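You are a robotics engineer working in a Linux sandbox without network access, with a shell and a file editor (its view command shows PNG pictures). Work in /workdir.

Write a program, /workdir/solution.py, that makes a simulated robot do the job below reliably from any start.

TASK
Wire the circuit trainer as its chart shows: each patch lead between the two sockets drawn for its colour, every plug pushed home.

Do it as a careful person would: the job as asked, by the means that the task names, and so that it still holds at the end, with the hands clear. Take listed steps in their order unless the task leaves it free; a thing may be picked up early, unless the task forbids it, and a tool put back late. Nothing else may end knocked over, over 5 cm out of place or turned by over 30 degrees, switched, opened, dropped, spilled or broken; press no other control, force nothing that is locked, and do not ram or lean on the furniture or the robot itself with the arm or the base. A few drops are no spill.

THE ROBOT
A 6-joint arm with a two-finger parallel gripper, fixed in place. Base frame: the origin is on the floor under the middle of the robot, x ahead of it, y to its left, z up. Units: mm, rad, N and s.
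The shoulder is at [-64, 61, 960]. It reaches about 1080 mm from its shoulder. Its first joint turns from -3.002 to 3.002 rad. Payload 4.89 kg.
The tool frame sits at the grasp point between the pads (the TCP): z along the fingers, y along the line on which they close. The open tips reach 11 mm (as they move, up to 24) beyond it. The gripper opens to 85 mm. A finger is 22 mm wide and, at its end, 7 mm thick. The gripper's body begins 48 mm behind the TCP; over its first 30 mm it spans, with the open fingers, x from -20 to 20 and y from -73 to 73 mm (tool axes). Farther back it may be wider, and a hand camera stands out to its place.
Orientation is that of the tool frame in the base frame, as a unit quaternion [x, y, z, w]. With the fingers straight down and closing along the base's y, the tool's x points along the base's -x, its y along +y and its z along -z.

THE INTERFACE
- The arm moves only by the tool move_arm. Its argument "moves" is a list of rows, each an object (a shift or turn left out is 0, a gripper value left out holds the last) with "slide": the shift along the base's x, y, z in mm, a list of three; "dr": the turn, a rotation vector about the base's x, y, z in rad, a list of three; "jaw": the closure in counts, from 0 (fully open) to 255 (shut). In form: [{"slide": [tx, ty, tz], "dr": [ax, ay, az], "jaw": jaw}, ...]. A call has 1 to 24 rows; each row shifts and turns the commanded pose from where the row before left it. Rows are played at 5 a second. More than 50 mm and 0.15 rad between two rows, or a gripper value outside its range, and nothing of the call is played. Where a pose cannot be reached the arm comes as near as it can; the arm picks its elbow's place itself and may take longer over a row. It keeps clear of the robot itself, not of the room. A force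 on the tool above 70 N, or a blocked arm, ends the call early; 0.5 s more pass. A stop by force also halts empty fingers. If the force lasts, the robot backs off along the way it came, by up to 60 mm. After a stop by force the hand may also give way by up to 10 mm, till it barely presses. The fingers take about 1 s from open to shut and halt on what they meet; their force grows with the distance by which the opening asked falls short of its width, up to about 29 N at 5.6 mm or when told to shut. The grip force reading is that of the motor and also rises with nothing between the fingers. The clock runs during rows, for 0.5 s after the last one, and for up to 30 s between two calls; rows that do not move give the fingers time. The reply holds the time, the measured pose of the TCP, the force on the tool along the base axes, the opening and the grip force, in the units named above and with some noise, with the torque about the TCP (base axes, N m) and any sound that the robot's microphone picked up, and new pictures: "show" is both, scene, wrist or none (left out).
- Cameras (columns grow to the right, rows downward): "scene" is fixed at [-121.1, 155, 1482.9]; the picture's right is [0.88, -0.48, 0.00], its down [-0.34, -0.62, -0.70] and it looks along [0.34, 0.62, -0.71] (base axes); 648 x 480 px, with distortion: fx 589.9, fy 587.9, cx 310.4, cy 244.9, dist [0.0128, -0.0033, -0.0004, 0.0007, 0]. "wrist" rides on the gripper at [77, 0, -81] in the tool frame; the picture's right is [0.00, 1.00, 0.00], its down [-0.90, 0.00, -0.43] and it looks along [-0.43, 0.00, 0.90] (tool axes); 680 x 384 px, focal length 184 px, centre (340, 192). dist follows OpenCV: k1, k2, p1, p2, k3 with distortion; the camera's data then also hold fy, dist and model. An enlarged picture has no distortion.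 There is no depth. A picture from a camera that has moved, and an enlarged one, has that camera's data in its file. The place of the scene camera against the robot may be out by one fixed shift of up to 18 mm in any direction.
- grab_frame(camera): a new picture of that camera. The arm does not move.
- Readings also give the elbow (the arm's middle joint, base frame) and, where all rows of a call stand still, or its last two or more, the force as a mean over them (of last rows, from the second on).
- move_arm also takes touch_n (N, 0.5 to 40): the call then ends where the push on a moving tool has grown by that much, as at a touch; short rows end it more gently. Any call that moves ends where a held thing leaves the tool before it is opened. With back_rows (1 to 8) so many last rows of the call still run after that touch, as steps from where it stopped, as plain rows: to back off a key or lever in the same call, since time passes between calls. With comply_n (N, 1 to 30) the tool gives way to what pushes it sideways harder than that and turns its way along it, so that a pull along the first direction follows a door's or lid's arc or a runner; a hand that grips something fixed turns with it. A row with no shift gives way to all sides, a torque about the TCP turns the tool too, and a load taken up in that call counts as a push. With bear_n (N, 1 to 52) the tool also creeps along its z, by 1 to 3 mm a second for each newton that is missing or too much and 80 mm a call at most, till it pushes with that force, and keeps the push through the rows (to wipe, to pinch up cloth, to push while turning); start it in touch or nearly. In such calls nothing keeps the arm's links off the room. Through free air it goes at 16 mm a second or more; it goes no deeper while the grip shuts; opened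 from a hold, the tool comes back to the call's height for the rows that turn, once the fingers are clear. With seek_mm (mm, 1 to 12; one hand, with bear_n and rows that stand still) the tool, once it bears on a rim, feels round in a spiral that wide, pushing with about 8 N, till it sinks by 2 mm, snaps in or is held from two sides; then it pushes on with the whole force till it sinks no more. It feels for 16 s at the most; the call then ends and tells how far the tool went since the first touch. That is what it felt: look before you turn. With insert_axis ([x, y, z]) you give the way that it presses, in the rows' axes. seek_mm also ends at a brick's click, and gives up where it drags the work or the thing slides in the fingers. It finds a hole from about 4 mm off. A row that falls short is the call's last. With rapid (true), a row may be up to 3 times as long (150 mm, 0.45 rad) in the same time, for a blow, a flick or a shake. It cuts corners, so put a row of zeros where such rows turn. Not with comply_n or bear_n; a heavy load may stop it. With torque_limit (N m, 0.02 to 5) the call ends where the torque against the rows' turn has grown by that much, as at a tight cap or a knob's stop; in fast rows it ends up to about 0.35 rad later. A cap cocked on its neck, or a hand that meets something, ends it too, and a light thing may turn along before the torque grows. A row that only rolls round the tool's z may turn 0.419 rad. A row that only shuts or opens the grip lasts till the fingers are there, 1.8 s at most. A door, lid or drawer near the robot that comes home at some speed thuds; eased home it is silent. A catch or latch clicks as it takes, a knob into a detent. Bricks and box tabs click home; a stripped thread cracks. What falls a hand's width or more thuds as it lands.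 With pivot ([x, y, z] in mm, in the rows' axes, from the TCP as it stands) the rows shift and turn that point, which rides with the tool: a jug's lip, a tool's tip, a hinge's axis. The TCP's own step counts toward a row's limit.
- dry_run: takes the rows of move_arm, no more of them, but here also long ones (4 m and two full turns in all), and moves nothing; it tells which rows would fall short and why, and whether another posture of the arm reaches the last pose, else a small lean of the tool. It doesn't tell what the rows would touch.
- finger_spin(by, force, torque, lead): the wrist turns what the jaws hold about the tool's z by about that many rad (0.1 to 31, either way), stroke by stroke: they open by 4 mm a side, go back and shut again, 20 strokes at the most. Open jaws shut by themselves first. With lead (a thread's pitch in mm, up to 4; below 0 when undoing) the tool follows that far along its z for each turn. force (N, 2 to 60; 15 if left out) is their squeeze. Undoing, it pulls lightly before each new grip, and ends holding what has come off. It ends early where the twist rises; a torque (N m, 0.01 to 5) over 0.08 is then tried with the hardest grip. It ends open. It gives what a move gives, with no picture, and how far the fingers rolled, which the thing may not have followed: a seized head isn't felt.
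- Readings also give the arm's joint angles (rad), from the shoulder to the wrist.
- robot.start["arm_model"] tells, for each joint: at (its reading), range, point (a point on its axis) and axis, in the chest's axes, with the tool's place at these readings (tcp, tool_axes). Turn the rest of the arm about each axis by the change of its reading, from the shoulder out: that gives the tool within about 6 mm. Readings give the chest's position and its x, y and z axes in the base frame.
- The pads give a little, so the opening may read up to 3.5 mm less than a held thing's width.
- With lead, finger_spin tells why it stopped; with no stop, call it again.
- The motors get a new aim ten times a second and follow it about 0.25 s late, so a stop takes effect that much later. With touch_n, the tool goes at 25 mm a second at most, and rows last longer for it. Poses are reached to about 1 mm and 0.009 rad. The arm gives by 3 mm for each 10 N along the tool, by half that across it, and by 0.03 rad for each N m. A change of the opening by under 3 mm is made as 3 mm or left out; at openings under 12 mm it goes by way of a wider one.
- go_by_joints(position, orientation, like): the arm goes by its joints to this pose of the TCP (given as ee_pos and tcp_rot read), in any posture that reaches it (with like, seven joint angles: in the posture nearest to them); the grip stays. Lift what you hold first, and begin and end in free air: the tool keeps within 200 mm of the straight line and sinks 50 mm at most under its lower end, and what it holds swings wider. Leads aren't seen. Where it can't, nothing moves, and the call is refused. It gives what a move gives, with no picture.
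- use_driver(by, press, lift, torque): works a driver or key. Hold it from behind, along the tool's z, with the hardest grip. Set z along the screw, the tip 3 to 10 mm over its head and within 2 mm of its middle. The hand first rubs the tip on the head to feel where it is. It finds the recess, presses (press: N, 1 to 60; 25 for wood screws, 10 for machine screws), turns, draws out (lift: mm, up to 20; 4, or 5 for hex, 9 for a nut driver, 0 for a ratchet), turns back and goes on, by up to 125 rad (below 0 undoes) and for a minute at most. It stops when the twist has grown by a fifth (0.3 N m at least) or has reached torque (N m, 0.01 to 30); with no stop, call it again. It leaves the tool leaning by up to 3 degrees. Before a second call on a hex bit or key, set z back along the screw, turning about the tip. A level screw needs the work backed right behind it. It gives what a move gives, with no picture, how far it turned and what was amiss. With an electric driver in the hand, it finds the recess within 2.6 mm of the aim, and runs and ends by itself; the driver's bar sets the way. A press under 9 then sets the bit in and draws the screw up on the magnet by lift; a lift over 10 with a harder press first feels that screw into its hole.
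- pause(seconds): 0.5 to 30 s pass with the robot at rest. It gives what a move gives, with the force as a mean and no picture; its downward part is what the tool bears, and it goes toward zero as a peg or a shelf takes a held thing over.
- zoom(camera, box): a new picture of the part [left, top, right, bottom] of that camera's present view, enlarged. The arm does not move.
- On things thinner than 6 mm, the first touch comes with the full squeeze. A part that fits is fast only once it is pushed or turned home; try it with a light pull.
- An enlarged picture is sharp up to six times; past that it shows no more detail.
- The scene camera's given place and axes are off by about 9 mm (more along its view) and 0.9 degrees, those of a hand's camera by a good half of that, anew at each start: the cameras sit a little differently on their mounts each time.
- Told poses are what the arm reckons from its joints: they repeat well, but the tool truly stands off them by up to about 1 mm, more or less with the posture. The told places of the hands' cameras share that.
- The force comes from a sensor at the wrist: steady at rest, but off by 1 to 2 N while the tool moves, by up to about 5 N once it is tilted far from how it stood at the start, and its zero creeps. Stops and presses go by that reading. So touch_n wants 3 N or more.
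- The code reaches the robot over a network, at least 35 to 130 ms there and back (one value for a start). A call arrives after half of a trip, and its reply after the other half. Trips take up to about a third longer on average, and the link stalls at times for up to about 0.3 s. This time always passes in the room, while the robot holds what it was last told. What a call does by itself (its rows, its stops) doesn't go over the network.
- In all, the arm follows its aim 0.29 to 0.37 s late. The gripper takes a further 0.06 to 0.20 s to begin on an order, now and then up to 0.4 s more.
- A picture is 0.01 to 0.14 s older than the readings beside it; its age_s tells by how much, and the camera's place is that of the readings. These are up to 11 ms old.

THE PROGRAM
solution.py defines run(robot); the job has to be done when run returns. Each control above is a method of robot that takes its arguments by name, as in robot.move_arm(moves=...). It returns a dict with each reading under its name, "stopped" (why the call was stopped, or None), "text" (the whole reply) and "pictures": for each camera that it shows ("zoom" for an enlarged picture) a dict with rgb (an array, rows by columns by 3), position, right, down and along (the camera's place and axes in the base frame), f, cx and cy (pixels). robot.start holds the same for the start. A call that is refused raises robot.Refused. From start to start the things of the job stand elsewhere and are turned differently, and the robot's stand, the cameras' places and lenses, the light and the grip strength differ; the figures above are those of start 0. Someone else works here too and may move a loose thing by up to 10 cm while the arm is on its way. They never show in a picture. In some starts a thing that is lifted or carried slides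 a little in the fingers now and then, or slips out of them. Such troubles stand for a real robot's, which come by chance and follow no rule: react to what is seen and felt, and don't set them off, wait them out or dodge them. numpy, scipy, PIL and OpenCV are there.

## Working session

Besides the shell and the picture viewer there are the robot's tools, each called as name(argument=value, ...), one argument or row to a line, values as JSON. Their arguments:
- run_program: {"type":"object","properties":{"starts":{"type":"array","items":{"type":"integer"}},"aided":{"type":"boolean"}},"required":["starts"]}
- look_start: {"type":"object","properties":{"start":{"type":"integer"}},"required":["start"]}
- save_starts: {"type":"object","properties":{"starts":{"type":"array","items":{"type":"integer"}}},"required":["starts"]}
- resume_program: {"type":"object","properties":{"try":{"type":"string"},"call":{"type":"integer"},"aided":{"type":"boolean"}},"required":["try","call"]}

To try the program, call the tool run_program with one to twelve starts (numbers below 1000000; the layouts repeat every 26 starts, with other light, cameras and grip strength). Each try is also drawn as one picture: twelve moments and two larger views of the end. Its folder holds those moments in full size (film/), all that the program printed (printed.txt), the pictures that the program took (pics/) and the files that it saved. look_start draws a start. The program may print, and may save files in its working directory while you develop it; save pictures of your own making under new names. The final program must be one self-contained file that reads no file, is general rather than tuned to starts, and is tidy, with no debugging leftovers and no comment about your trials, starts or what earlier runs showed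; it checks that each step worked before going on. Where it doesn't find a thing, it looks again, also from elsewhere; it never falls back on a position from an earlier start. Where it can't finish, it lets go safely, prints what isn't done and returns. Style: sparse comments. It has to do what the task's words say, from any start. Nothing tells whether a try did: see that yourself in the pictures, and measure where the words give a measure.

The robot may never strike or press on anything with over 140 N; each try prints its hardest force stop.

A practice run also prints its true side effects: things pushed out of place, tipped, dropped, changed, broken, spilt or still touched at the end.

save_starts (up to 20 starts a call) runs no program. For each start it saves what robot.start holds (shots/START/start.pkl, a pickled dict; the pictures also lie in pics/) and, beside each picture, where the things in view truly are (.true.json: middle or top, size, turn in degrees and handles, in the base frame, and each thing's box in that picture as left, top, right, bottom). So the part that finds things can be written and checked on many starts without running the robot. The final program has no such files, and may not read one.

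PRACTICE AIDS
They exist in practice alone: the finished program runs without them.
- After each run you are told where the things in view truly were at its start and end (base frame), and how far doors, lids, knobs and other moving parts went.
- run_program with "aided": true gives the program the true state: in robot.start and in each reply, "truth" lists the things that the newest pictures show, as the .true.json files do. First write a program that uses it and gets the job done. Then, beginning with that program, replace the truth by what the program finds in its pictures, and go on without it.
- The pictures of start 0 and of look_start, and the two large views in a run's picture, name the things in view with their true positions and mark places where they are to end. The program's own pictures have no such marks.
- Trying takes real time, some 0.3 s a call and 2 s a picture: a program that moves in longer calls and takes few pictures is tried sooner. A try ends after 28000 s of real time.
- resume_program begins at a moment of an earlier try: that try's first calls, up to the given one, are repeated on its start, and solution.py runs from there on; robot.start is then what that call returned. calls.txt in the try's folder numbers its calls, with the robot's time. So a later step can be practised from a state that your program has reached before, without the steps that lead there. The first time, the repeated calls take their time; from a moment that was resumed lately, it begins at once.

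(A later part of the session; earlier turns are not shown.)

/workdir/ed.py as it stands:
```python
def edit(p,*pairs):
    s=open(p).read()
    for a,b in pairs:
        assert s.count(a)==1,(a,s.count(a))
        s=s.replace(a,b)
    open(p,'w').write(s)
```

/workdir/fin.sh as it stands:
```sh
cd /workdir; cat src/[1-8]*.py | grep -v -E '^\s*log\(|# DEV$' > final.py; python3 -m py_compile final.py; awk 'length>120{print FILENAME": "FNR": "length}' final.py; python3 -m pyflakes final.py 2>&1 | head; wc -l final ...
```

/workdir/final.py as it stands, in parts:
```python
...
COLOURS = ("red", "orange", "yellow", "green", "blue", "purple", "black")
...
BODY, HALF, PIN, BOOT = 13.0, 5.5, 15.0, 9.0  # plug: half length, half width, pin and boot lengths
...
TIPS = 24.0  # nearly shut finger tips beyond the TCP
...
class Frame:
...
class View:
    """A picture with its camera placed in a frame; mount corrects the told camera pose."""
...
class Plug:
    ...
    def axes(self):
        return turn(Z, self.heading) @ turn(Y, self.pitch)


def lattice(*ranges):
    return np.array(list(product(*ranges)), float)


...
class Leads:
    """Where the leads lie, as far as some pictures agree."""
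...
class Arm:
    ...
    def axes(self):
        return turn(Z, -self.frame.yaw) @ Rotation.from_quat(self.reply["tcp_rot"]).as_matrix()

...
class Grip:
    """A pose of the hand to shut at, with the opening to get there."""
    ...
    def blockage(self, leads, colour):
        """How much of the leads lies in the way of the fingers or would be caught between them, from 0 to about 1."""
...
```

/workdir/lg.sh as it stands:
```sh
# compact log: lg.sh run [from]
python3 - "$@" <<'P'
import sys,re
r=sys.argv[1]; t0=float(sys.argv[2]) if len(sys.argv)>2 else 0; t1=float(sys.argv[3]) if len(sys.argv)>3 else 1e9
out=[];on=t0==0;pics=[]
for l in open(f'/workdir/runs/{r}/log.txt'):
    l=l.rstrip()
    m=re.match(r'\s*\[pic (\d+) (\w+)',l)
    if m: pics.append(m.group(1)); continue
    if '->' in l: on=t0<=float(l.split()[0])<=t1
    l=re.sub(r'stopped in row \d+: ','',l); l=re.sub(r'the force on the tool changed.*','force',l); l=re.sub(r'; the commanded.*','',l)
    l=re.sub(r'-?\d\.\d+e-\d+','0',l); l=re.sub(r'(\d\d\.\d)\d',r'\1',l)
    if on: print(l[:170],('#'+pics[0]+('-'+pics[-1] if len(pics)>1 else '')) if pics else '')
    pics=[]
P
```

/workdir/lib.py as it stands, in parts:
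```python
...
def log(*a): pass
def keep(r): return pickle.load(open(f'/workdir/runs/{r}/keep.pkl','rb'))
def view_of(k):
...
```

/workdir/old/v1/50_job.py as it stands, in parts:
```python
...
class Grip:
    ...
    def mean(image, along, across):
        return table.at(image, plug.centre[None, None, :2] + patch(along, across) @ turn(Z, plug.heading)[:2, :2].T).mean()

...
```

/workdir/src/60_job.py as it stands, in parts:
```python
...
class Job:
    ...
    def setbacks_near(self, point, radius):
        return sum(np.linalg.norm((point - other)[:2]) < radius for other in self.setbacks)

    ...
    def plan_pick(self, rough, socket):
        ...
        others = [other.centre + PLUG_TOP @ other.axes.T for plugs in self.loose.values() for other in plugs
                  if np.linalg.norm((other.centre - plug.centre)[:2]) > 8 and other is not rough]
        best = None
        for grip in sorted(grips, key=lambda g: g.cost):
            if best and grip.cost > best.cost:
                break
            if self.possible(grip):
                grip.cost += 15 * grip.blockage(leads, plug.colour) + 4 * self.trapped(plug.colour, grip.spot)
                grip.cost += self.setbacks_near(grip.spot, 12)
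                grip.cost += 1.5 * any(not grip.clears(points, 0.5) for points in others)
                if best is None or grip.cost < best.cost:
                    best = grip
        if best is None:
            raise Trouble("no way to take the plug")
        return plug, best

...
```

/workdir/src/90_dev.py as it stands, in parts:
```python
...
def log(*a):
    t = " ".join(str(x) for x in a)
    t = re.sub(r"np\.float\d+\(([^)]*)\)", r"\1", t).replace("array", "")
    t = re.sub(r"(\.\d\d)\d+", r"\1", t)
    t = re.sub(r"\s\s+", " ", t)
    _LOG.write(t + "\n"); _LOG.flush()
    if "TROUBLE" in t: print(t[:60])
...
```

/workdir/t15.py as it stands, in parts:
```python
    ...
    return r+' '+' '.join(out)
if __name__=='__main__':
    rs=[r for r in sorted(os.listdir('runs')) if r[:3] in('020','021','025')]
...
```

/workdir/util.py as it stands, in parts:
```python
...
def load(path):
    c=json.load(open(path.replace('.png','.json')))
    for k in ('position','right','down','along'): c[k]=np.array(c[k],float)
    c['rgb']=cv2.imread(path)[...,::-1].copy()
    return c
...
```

View /workdir/view/a.png

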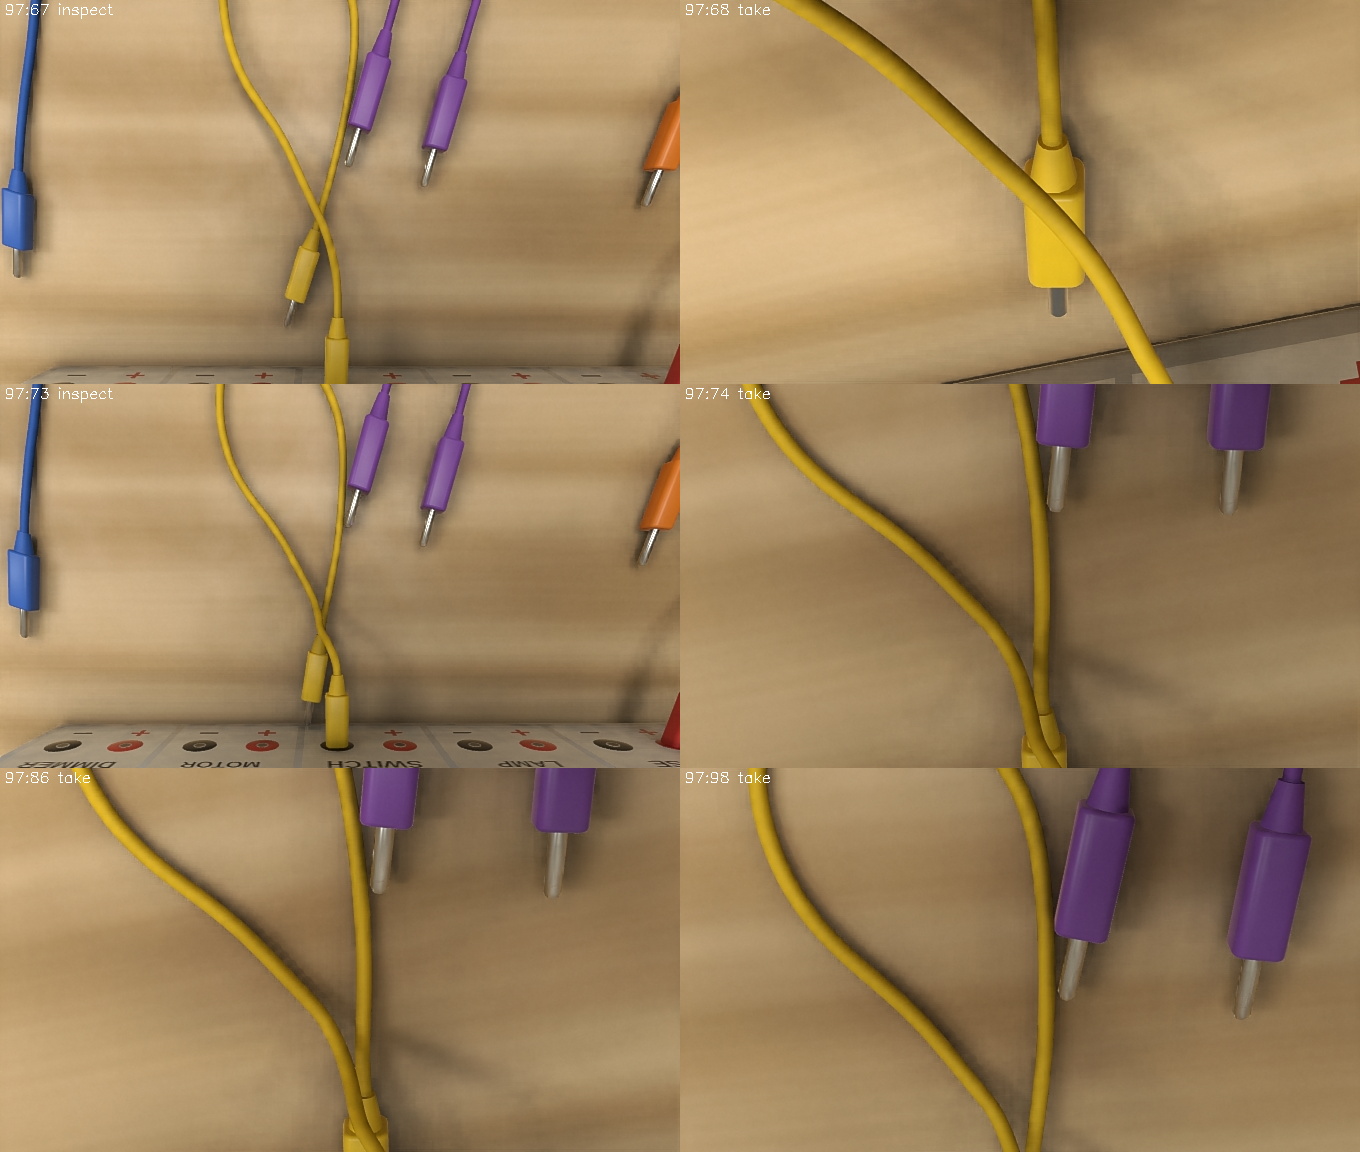

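```bash
cd /workdir && python3 - <<'P'
import os,re
for r in sorted(os.listdir('runs')):
    if r[:3] not in ('020','021','025','035'): continue
    L=[l for l in open(f'runs/{r}/log.txt').read().split('\n') if '[pic' not in l]
    for i,l in enumerate(L):
        if 'cable!' in l:
            blk=[]
            for m in L[i+1:i+12]:
                if '->' in m: break
                m=m.strip()
                if m.startswith(('gripped','lifted','TROUBLE','caught','touched')): blk.append(m[:42] if m.startswith('gripped') else m[:24])
            g=re.search(r'grip \[([^\]]*)\] \[([^\]]*)\]',l)
            print(r[4:],g.group(1).split()[-1],g.group(2).split()[1],' | '.join(blk))
P
```

```text
start33 18.75 0. gripped 3.0 32.1 [ 0.82 -0.51 0.43] [ 0.34
start39 18.5 0. gripped 2.4 39.8 [-0.16 -1.73 2.59] [-0.57
start39 18.75 0. gripped 2.4 40.0 [-0.12 -0.59 0.56] [-0.9  | TROUBLE the lead slipped
start44 32.04 0. gripped 1.9 39.8 [-0.15 -0.01 -0.15] [-0.0
start44 18.5 0. gripped 2.8 40.3 [ 0.64 -0.24 -0.32] [-0.1
start47 19. 0. gripped 2.9 26.5 [ 0.09 -0.4 0.64] [-0.16 
start47 18.5 0. gripped 2.9 26.4 [-0.02 -0.38 0.35] [-0.68
start47 23.96 0. gripped 2.4 26.7 [ 0.27 -0.26 0.1 ] [ 0.14
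start47 17.2 0. gripped 2.4 26.7 [-0.09 0.04 0.81] [ 0.57 
start49 18.83 0. gripped 2.0 37.7 [-0.05 -0.25 0.3 ] [-0.28 | caught! [-201. -48.16 28
start49 18.25 0. touched at! [0.15 0.51 3 | TROUBLE the fingers met 
start49 18.25 0. gripped 2.8 37.8 [-0.37 -0.18 0.9 ] [ 0.54
start49 11.5 0. gripped 2.8 37.4 [-0.13 0.08 0.07] [0.23 0 | caught! [-183.22 70.36 7 | TROUBLE the lead is caug
start49 19.03 0. gripped 2.8 38.0 [-0.62 0.57 0.06] [ 0.09  | caught! [-188.68 105.07  | TROUBLE the lead is caug
start49 33.91 0. gripped 2.0 37.9 [-0.58 0.35 0.15] [ 0.64  | caught! [-185.44 138.31  | TROUBLE the lead is caug
start49 21.18 0.3 gripped 2.4 37.5 [-0.45 0.13 -0.67] [0.37 
start49 18. 0. gripped 2.0 37.9 [-0.57 1.02 -0.05] [ 0.77
start32 20.93 0.3 gripped 2.3 34.7 [0.11 0.64 0.84] [-0.24 0
start32 16.9 0. gripped 1.6 34.7 [-0.11 0.24 0.43] [-0.1 -
start37 19. 0. gripped 2.9 30.3 [-0.18 -0.55 0.01] [-0.37
start38 19. 0. gripped 2.9 28.8 [0.01 0.11 0.44] [-0.11 -
start40 19. 0. gripped 2.7 28.5 [0.85 0.07 1.48] [-0.09 0
start42 19.4 0. gripped 2.0 38.9 [-0.53 -0.3 0.68] [0.06 0
start42 18.75 0. gripped 2.9 39.0 [-0.44 0.3 0.52] [-0.77 -
start45 19.6 0. gripped 2.9 26.7 [-0.16 0.42 0.76] [-0.9 -
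start45 19. 0. gripped 2.9 27.1 [-1.9 0.58 1.36] [ 0.29 -
start51 18.25 0. gripped 2.9 28.9 [-0.39 -0.26 -0.46] [ 0.1
start51 27.25 0. gripped 2.9 28.4 [-0.36 -0.29 -0.33] [-0.5
start53 18.5 0. gripped 2.8 36.0 [-0.59 0.11 0.56] [ 0.3 0
start56 18.25 0. gripped 2.8 26.6 [ 0.04 -0.3 -0.25] [ 0.34
start57 18.5 0. gripped 2.4 32.4 [-0.12 0.93 0.71] [0.5 0.
start60 17.5 0. gripped 2.7 28.0 [-0.47 0.12 0.61] [ 0.27 
start61 18.75 0. gripped 2.9 44.4 [ 0.51 -1.14 2.2 ] [-0.03
start67 18. 0. gripped 2.7 22.8 [ 0.96 -0.83 1.01] [0.08 
start67 18.75 0. gripped 3.0 23.3 [ 1.45 -0.8 1.53] [-0.54 
start69 18. 0. gripped 2.8 32.5 [-0.19 -0.15 0.81] [ 0.29
start69 18.75 0. gripped 2.8 32.5 [-0.39 -0.27 0.61] [0.52 
start72 18.5 0. gripped 2.7 39.4 [ 0.09 -0.12 2.31] [-0.07
start72 18.5 0. gripped 2.7 39.9 [-0.16 -0.37 -0.71] [ 0.6
start74 19. 0. gripped 2.7 30.2 [-0.16 -1.41 0.38] [-0.33
start75 48.14 0. gripped 0.4 40.8 [-0.35 -0.31 -0.01] [-0.2 | TROUBLE the fingers shut
start75 23.96 0. gripped 2.9 41.1 [ 0.04 -0.18 0.19] [-0.28 | caught! [-120.15 -22.43  | TROUBLE stopped in row 5
start75 15.5 0. touched at! [-0.22 -0.36 | TROUBLE the fingers met 
start75 17.26 0. gripped 2.0 41.2 [-0.07 -0.24 -0.03] [ 0.5
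start75 18.75 0. gripped 2.0 41.0 [-0.06 -0.04 -0.34] [-0.2
start77 18.25 0. gripped 2.4 42.6 [ 0.03 -0.64 0.51] [-0.65
start77 18.75 0. gripped 2.0 43.4 [-0.22 -0.63 0.17] [-0.09
start101 18.25 0. gripped 2.3 35.2 [-0.42 -0.77 0.74] [ 0.69 | caught! [-98.19 9.87 73. | TROUBLE the lead is caug | TROUBLE no loose plug is
start101 21.18 0.3 gripped 2.3 34.6 [ 0.52 -0.35 -0.95] [ 0.1 | lifted 1.9
start101 19.68 0. gripped 1.9 34.8 [-0.03 -0.28 0.9 ] [ 0.07 | lifted 1.9
start78 18. 0. gripped 0.3 27.8 [-0.05 -0.12 4.5 ] [ 0.24 | TROUBLE the fingers shut
start78 18.75 0. gripped 2.5 27.6 [-0.01 0.41 0.15] [0.21 0 | lifted 1.9
start79 18.5 0. gripped 2.8 41.9 [-1.1 0.24 2.05] [ 0.43 - | lifted 2.5
start84 18.5 0. gripped 2.9 24.0 [0.5 0.81 0.46] [-0.19 -0 | lifted 2.9 | caught! [-188.82 -40.31 
start84 18.5 0. gripped 2.9 24.1 [0.43 1.51 0.5 ] [ 0.66 - | lifted 2.4
start85 19. 0. gripped 2.3 41.4 [-0.01 0.83 -0.62] [0.36  | lifted 2.3
start88 18.25 0. gripped 2.5 41.8 [-0.33 -0.64 -0.57] [ 0.4 | lifted 1.7 | TROUBLE the lead slipped
start89 18.75 0. gripped 2.8 22.9 [-0.73 -0.57 0.66] [-0.27 | lifted 1.6 | TROUBLE the lead slipped
start90 18.25 0. gripped 3.2 9.9 [-0.6 -0.93 2.67] [0.14 0. | lifted 3.2
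start94 18.25 0. gripped 2.7 41.9 [0.03 0.44 0.91] [0.14 0. | lifted 2.4
start97 17. 0. touched at! [0.79 0.04 3 | TROUBLE the fingers met 
start97 17.5 0. touched at! [ 0.35 -0.23 | TROUBLE the fingers met 
start97 17.5 0. touched at! [ 0.09 -0.5  | TROUBLE the fingers met 
start97 17.25 0. touched at! [-0.43 -0.41 | TROUBLE the fingers met 
start97 17.5 0. touched at! [-0.18 -0.86 | TROUBLE the fingers met 
start97 19.93 0.3 gripped 2.0 41.7 [ 0.11 -0.35 -0.55] [ 0.0 | lifted 2.0
```

```bash
cd /workdir && sh lg.sh 035_start101 790 940; echo; sh lg.sh 035_start78 720 830;
```

```text
797.2 yellow -> 9 [-56. -2. 5.5] -0.26 0.32 
 plug [-58. -3.5 6.25] -0.33 -0.01 0.56 grip [-37.6 13.1 18.2] [-0.34 0. 0. ] 15 9.63 cable! #144-146
 there 0.49 #147
 gripped 2.3 35.2 [-0.42 -0.77 0.74] [ 0.69 -0.18 -0.08] 
 caught! [-98.1 9.87 73.6] [ 2.19 -1.49 -2.4 ] force 
 TROUBLE the lead is caught 
 TROUBLE no loose plug is in sight #148-149
 yellow 0 [8.4, 7.7] #150-151
833.4 yellow -> 9 [-78. -50. 5.5] -0.34 0.35 
 plug [-75.5 -52.2 5.5 ] -0.39 0.0 0.55 grip [-138.5 59.8 21.1] [-0.8 0.3 0. ] 15 3.26 cable! #152-154
 there 0.66 #155
 gripped 2.3 34.6 [ 0.52 -0.35 -0.95] [ 0.14 -0.32 0.14] 
 lifted 1.9 
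 laying down! 
 lay down at -208.0 124.2 1.5 from [-248. 124.2 130. ] [-58. -8. 5.5] 
 yellow 0 [4.6, 6.6] #156-157
884.9 yellow -> 9 [-144. -34. 5.5] -0.87 0.99 
 plug [-144. -34.2 6.5 ] -0.92 -0.02 0.83 grip [-49.6 56.7 19.6] [-0.62 0. 0. ] 15 2.30 cable! #158-160
 there 0.75 #161
 gripped 1.9 34.8 [-0.03 -0.28 0.9 ] [ 0.07 -0. -0.37] 
 lifted 1.9 
 laying down! 
 lay down at -236.0 66.8 -1.12 from [-235.3 66.8 130. ] [-106. 36. 5.5] 
 yellow 0 [6.7, 1.3] #162-163
931.8 yellow -> 9 [-220. 72. 5.5] -2.09 0.88 
 plug [-217.5 73. 6.25] -2.06 0.05 0.77 grip [ 2.38 4.37 21.4] [-2.07 0.15 0. ] 23 0.21 #164-166
 there 0.99 #167
 again! 11.8 
 regrip 0 11.8 [ 0.2 -0.75 0.38] [0. 0. 0.] 
 gripped 11.8 34.5 [-0.72 -0.4 0.87] [ 0.2 -0.75 0.38] 
 lifted 11.8 
 land at (-196.3, -222.3) 
 in hand [ 0.08 -0.6 0.27] -4.58 1.25 #168
 in hand [-0.27 -0.6 0.81] -5.72 1.20 #169-170
 entered [-8.39 -0.43 0.36] [-1.98 -0.85 0.1 ] 
 pushed [-0.12 -0.51 0.66] [-26.3 0.95 5.27] 
 held gap -0.25 #171
 seated -0.0 #172
 yellow None [-6.4] #173-174

727.9 yellow -> 12 [-80. 42. 5.5] 0.26 0.96 
 plug [-79.2 42.7 6.5 ] 0.28 0.0 0.72 grip [-95.4 -22.6 18. ] [0.19 0. 0. ] 15 3.41 cable! #142-144
 there 0.94 #145
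 gripped 0.3 27.8 [-0.05 -0.12 4.5 ] [ 0.24 -1.48 1.43] 
 TROUBLE the fingers shut on nothing 
 yellow 0 [5.3, 6.4] #146-147
754.1 yellow -> 12 [-80. 44. 5.5] 0.26 0.46 
 plug [-79.5 44.5 6. ] 0.27 -0.02 0.65 grip [-7.29 -4.13 21.3] [0.27 0.3 0. ] 23 9.86 #148-150
 there 0.33 #151
 gripped 11.2 27.9 [-1.01 0.72 0.06] [-0.87 -0.26 -0.16] 
 lifted 10.8 
 caught! [-86.2 36.4 158.4] [ 0.57 1.27 -4. ] force 
 TROUBLE the lead is caught 
 yellow 0 [6.6, 7.0] #152-153
783.9 yellow -> 12 [-66. 8. 5.5] 0.08 0.99 
 plug [-67.2 8.75 5.75] 0.09 -0.01 0.73 grip [-109.4 -16.9 18.7] [0.2 0. 0. ] 15 2.60 cable! #154-156
 there 0.89 #157
 gripped 2.5 27.6 [-0.01 0.41 0.15] [0.21 0.2 0.23] 
 lifted 1.9 
 laying down! 
 lay down at -250.0 -30.4 -1.5 from [-248. -30.4 130. ] [-78. 48. 5.5] 
 yellow 0 [0.1, 5.8] #158-159
```

```bash
cd /workdir && cat lib.py | head -40; cat > t_blk.py <<'P'
import pickle,sys,os,cv2,numpy as np
from multiprocessing import Pool
src=''.join(open(f'src/{f}').read() for f in sorted(os.listdir('src')) if f[0] in '12345' and f.endswith('.py'))
exec(src)
def newblk(self, leads, colour):
    half, own = self.opening / 2, COLOURS.index(colour)
    across = np.r_[0, 3, (half + 4) / 2 + 2, half + np.array([0.5, 2.5, 4.5, 6.5, 9, 11.5])]
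    columns = lattice(np.linspace(-11, 11, 9), np.r_[across, -across], (TIPS,))
    ups = np.arange(0, 66, 2.2)
    shares = leads.shares(self.position + (columns[:, None] - ups[:, None] * Z) @ self.axes.T)[0]
    wide = np.abs(columns[:, 1:2])
    shares[..., own] *= (wide > half) | (ups > 27)
    in_way = (shares.sum(2) * (ups >= 2 * (wide - half - 7))).max(1)
    between = shares.sum(2)[:, ups > 2 * HALF].max(1) * (wide[:, 0] < half)
    return in_way.mean() + 0.25 * between.reshape(9, -1).max(1).mean()
def V(k):
    p=dict(k['pic']); p['rgb']=cv2.imdecode(p['rgb'],1)[...,::-1].copy()
    return View(p,Frame(*k['frame']),k['mount'])
def one(r):
    K=pickle.load(open(f'runs/{r}/keep.pkl','rb')); out=[]
    for i,k in enumerate(K):
        if k['who']=='take':
            L=Leads([V(x) for x in K[i-3:i]],k['seated']); g=Grip(**k['grip'])
            out.append((r[4:],i,k['colour'],g.tail>0,round(15*g.blockage(L,k['colour']),2),round(15*newblk(g,L,k['colour']),2)))
    return out
if __name__=='__main__':
    R=[r for r in sorted(os.listdir('runs')) if r[:3]=='035']
    A=sum(Pool(4).map(one,R),[])
    print(len(A))
    for a in A:
        if a[5]-a[4]>0.15: print(a)
P
nproc; time python3 t_blk.py
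```

```text
import pickle,glob,json,re,time,sys
exec(''.join(open(f).read() for f in sorted(glob.glob('/workdir/src/[1-8]*.py'))))
np.set_printoptions(precision=2,suppress=True,linewidth=200)
def log(*a): pass
def keep(r): return pickle.load(open(f'/workdir/runs/{r}/keep.pkl','rb'))
def view_of(k):
    p=dict(k['pic']); p['rgb']=cv2.imdecode(p['rgb'],1)[...,::-1].copy()
    return View(p,Frame(*k['frame']),k['mount'])
def show(ims,cols):
    ims=list(ims)
    while len(ims)%cols: ims.append(ims[0]*0)
    cv2.imwrite('/workdir/view/a.png',np.vstack([np.hstack(ims[k:k+cols]) for k in range(0,len(ims),cols)])[...,::-1])
2
194
('start101', 13, 'orange', False, np.float32(0.08), np.float32(1.04))
('start101', 59, 'red', False, np.float32(0.01), np.float32(2.29))
('start101', 103, 'purple', False, np.float32(0.03), np.float32(0.8))
('start101', 155, 'yellow', True, np.float32(0.26), np.float32(2.87))
('start78', 13, 'orange', False, np.float32(0.84), np.float32(1.01))
('start78', 24, 'orange', False, np.float32(0.09), np.float32(0.27))
('start78', 35, 'black', False, np.float32(0.04), np.float32(0.77))
('start78', 57, 'red', False, np.float32(0.13), np.float32(2.53))
('start78', 101, 'green', False, np.float32(0.19), np.float32(1.79))
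('start78', 145, 'yellow', True, np.float32(1.03), np.float32(1.29))
('start78', 151, 'yellow', False, np.float32(5.56), np.float32(5.75))
('start79', 13, 'orange', False, np.float32(0.08), np.float32(2.6))
('start79', 24, 'orange', False, np.float32(0.05), np.float32(0.26))
('start79', 35, 'black', False, np.float32(0.09), np.float32(1.59))
('start79', 57, 'red', False, np.float32(0.09), np.float32(3.94))
('start81', 13, 'black', False, np.float32(0.04), np.float32(1.66))
('start81', 24, 'black', False, np.float32(0.73), np.float32(1.33))
('start81', 57, 'yellow', False, np.float32(0.44), np.float32(1.82))
('start81', 81, 'orange', False, np.float32(0.21), np.float32(0.99))
('start81', 92, 'orange', False, np.float32(0.05), np.float32(0.24))
('start81', 103, 'green', False, np.float32(0.01), np.float32(1.82))
('start81', 154, 'blue', False, np.float32(0.09), np.float32(0.6))
('start84', 13, 'black', False, np.float32(0.03), np.float32(0.69))
('start84', 35, 'orange', False, np.float32(0.53), np.float32(1.59))
('start84', 46, 'orange', False, np.float32(1.57), np.float32(1.8))
('start84', 57, 'red', False, np.float32(0.04), np.float32(2.47))
('start84', 79, 'green', False, np.float32(0.06), np.float32(2.46))
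('start84', 101, 'purple', True, np.float32(0.22), np.float32(0.56))
('start84', 107, 'purple', False, np.float32(0.1), np.float32(0.41))
('start85', 13, 'orange', False, np.float32(0.08), np.float32(3.0))
('start85', 35, 'black', False, np.float32(0.04), np.float32(2.46))
('start85', 57, 'red', False, np.float32(0.0), np.float32(2.69))
('start85', 79, 'purple', False, np.float32(0.11), np.float32(1.32))
('start85', 123, 'green', False, np.float32(0.02), np.float32(1.6))
('start88', 13, 'orange', False, np.float32(0.05), np.float32(3.34))
('start88', 24, 'orange', False, np.float32(0.73), np.float32(0.92))
('start88', 35, 'black', False, np.float32(0.06), np.float32(2.2))
('start88', 57, 'purple', False, np.float32(0.07), np.float32(0.95))
('start88', 79, 'red', False, np.float32(0.03), np.float32(4.71))
('start88', 101, 'blue', False, np.float32(0.48), np.float32(1.32))
('start88', 123, 'green', False, np.float32(0.01), np.float32(3.4))
('start89', 13, 'black', False, np.float32(0.07), np.float32(2.66))
('start89', 35, 'orange', False, np.float32(0.09), np.float32(2.37))
('start89', 46, 'orange', False, np.float32(0.06), np.float32(0.25))
('start89', 57, 'red', False, np.float32(0.07), np.float32(0.8))
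('start89', 79, 'purple', False, np.float32(0.1), np.float32(2.51))
('start89', 123, 'green', False, np.float32(0.13), np.float32(1.68))
('start90', 13, 'orange', False, np.float32(0.12), np.float32(3.38))
('start90', 24, 'orange', False, np.float32(0.15), np.float32(0.39))
('start90', 35, 'black', False, np.float32(0.06), np.float32(3.16))
('start90', 57, 'red', False, np.float32(0.07), np.float32(4.79))
('start90', 79, 'green', False, np.float32(0.1), np.float32(3.25))
('start92', 42, 'red', False, np.float32(0.03), np.float32(2.41))
('start92', 86, 'green', False, np.float32(0.01), np.float32(1.59))
('start92', 110, 'orange', False, np.float32(0.17), np.float32(1.62))
('start92', 132, 'purple', False, np.float32(0.18), np.float32(0.46))
('start94', 13, 'orange', False, np.float32(0.06), np.float32(2.23))
('start94', 35, 'black', False, np.float32(0.04), np.float32(2.91))
('start94', 57, 'red', False, np.float32(0.02), np.float32(3.11))
('start94', 79, 'green', False, np.float32(0.1), np.float32(3.73))
('start94', 101, 'purple', False, np.float32(0.1), np.float32(4.04))
('start97', 13, 'black', False, np.float32(0.03), np.float32(1.61))
('start97', 35, 'red', False, np.float32(0.03), np.float32(1.6))
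('start97', 57, 'yellow', False, np.float32(0.05), np.float32(3.9))
('start97', 68, 'yellow', False, np.float32(0.15), np.float32(5.26))
('start97', 80, 'yellow', True, np.float32(1.14), np.float32(2.18))
('start97', 92, 'yellow', True, np.float32(1.19), np.float32(2.39))
('start97', 104, 'yellow', True, np.float32(1.71), np.float32(2.84))
('start97', 110, 'yellow', False, np.float32(0.0), np.float32(4.29))
('start97', 121, 'orange', False, np.float32(0.08), np.float32(3.33))
('start97', 132, 'orange', False, np.float32(0.44), np.float32(0.61))
('start97', 150, 'green', False, np.float32(0.04), np.float32(2.31))
('start97', 172, 'purple', False, np.float32(0.18), np.float32(0.54))
real	1m1.040s
user	1m53.271s
sys	0m2.518s
```

```bash
cd /workdir && python3 - <<'P'
from ed import edit
edit('src/60_job.py',("grip.cost += self.setbacks_near(grip.spot, 12)","grip.cost += 2 * self.setbacks_near(grip.spot, 16) if grip.tail else self.setbacks_near(grip.spot, 12)"))
P
sh fin.sh; python3 - <<'P'
import ast,re
s=open('/workdir/final.py').read()
t=ast.parse(s)
names=set()
for n in ast.walk(t):
    if isinstance(n,(ast.FunctionDef,ast.ClassDef)): names.add(n.name)
    if isinstance(n,ast.Name) and isinstance(n.ctx,ast.Store): names.add(n.id)
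    if isinstance(n,ast.Attribute) and isinstance(n.ctx,ast.Store): names.add(n.attr)
    if isinstance(n,ast.alias): names.add(n.asname or n.name)
for n in sorted(names):
    if len(re.findall(r'\b'+re.escape(n)+r'\b',s))<2: print('unused',n)
# unused locals / args
for f in ast.walk(t):
    if isinstance(f,ast.FunctionDef):
        st={n.id for n in ast.walk(f) if isinstance(n,ast.Name) and isinstance(n.ctx,ast.Store)}|{a.arg for a in f.args.args}
        ld={n.id for n in ast.walk(f) if isinstance(n,ast.Name) and isinstance(n.ctx,ast.Load)}
        u=st-ld-{'_'}
        if u: print(f.name,u)
print(re.findall(r'.*(?:log\(|DEV|open\(|truth|pickle).*',s))
P
```

```text
python3.13: No module named pyflakes
1331 final.py
['# log(R/G), log(G/B) and brightness against the wood, in three lights: the lead colours, then the background.', '    red, green, blue = cv2.split(np.log(cv2.GaussianBlur(rgb.astype(np.float32), (0, 0), 0.8) + 4))', '        image = np.log(view.rgb.astype(np.float32) + 6) @ self.CHANNELS.T']
```

```bash
cd /workdir && cp final.py solution.py && mkdir -p old/v6 && cp src/* final.py old/v6/ && grep -n "#" solution.py | cut -c1-150 && md5sum solution.py
```

```text
17:                       [0.31, 0.41, 0.72], [0.55, 0.35, 0.65], [0.22, 0.2, 0.19]])  # relative to the paper
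18:# log(R/G), log(G/B) and brightness against the wood, in three lights: the lead colours, then the background.
29:# Sizes in mm.
35:BODY, HALF, PIN, BOOT = 13.0, 5.5, 15.0, 9.0  # plug: half length, half width, pin and boot lengths
37:TIPS = 24.0  # nearly shut finger tips beyond the TCP
109:# ---------------------------------------------------------------- trainer and chart
246:# ---------------------------------------------------------------- leads and plugs
251:    centre: np.ndarray  # of the body
253:    pitch: float = 0.0  # pin down
448:    # For each group of edges: the weight of its contrast, of the plug's colour inside it, and outside it.
469:        if self.slant + pitch > 1.1:  # the body hides the pin
486:    ways = turn(Y, -closeups[0].slant).T  # down the picture, across it, toward the camera
507:# ---------------------------------------------------------------- arm
632:# ---------------------------------------------------------------- grips
676:    spot: np.ndarray = None  # the point of the lead that is taken
677:    tail: float = 0.0  # how far along the cable from the plug's middle that is
678:    swing: float = 0.0  # of the hand against the lead
722:# ---------------------------------------------------------------- the job
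724:PATIENCE = 18  # rounds without progress
726:DROP, DROOP = 350.0, 70.0  # a hoisted lead hangs this far below and behind the hand
727:SNUG_GAP, HOME_GAP, LOOSE_GAP = 0.6, 1.25, 7.0  # within these a plug needs no second push, is home, stays in
746:        self.seated = set()  # sockets that hold their plug
747:        self.home = set()  # those in which it was last seen fully in
748:        self.idle = 0  # rounds since the last progress
755:        self.redone = []  # sockets whose plug was pulled out again
790:    # Looking
882:    # Planning
976:        if self.idle > 2:  # askew, the hand can lean out farther
1016:    # Handling leads
1138:    # Plugging in
678399420ded4bc7093fd7eb37c36f53  solution.py
```

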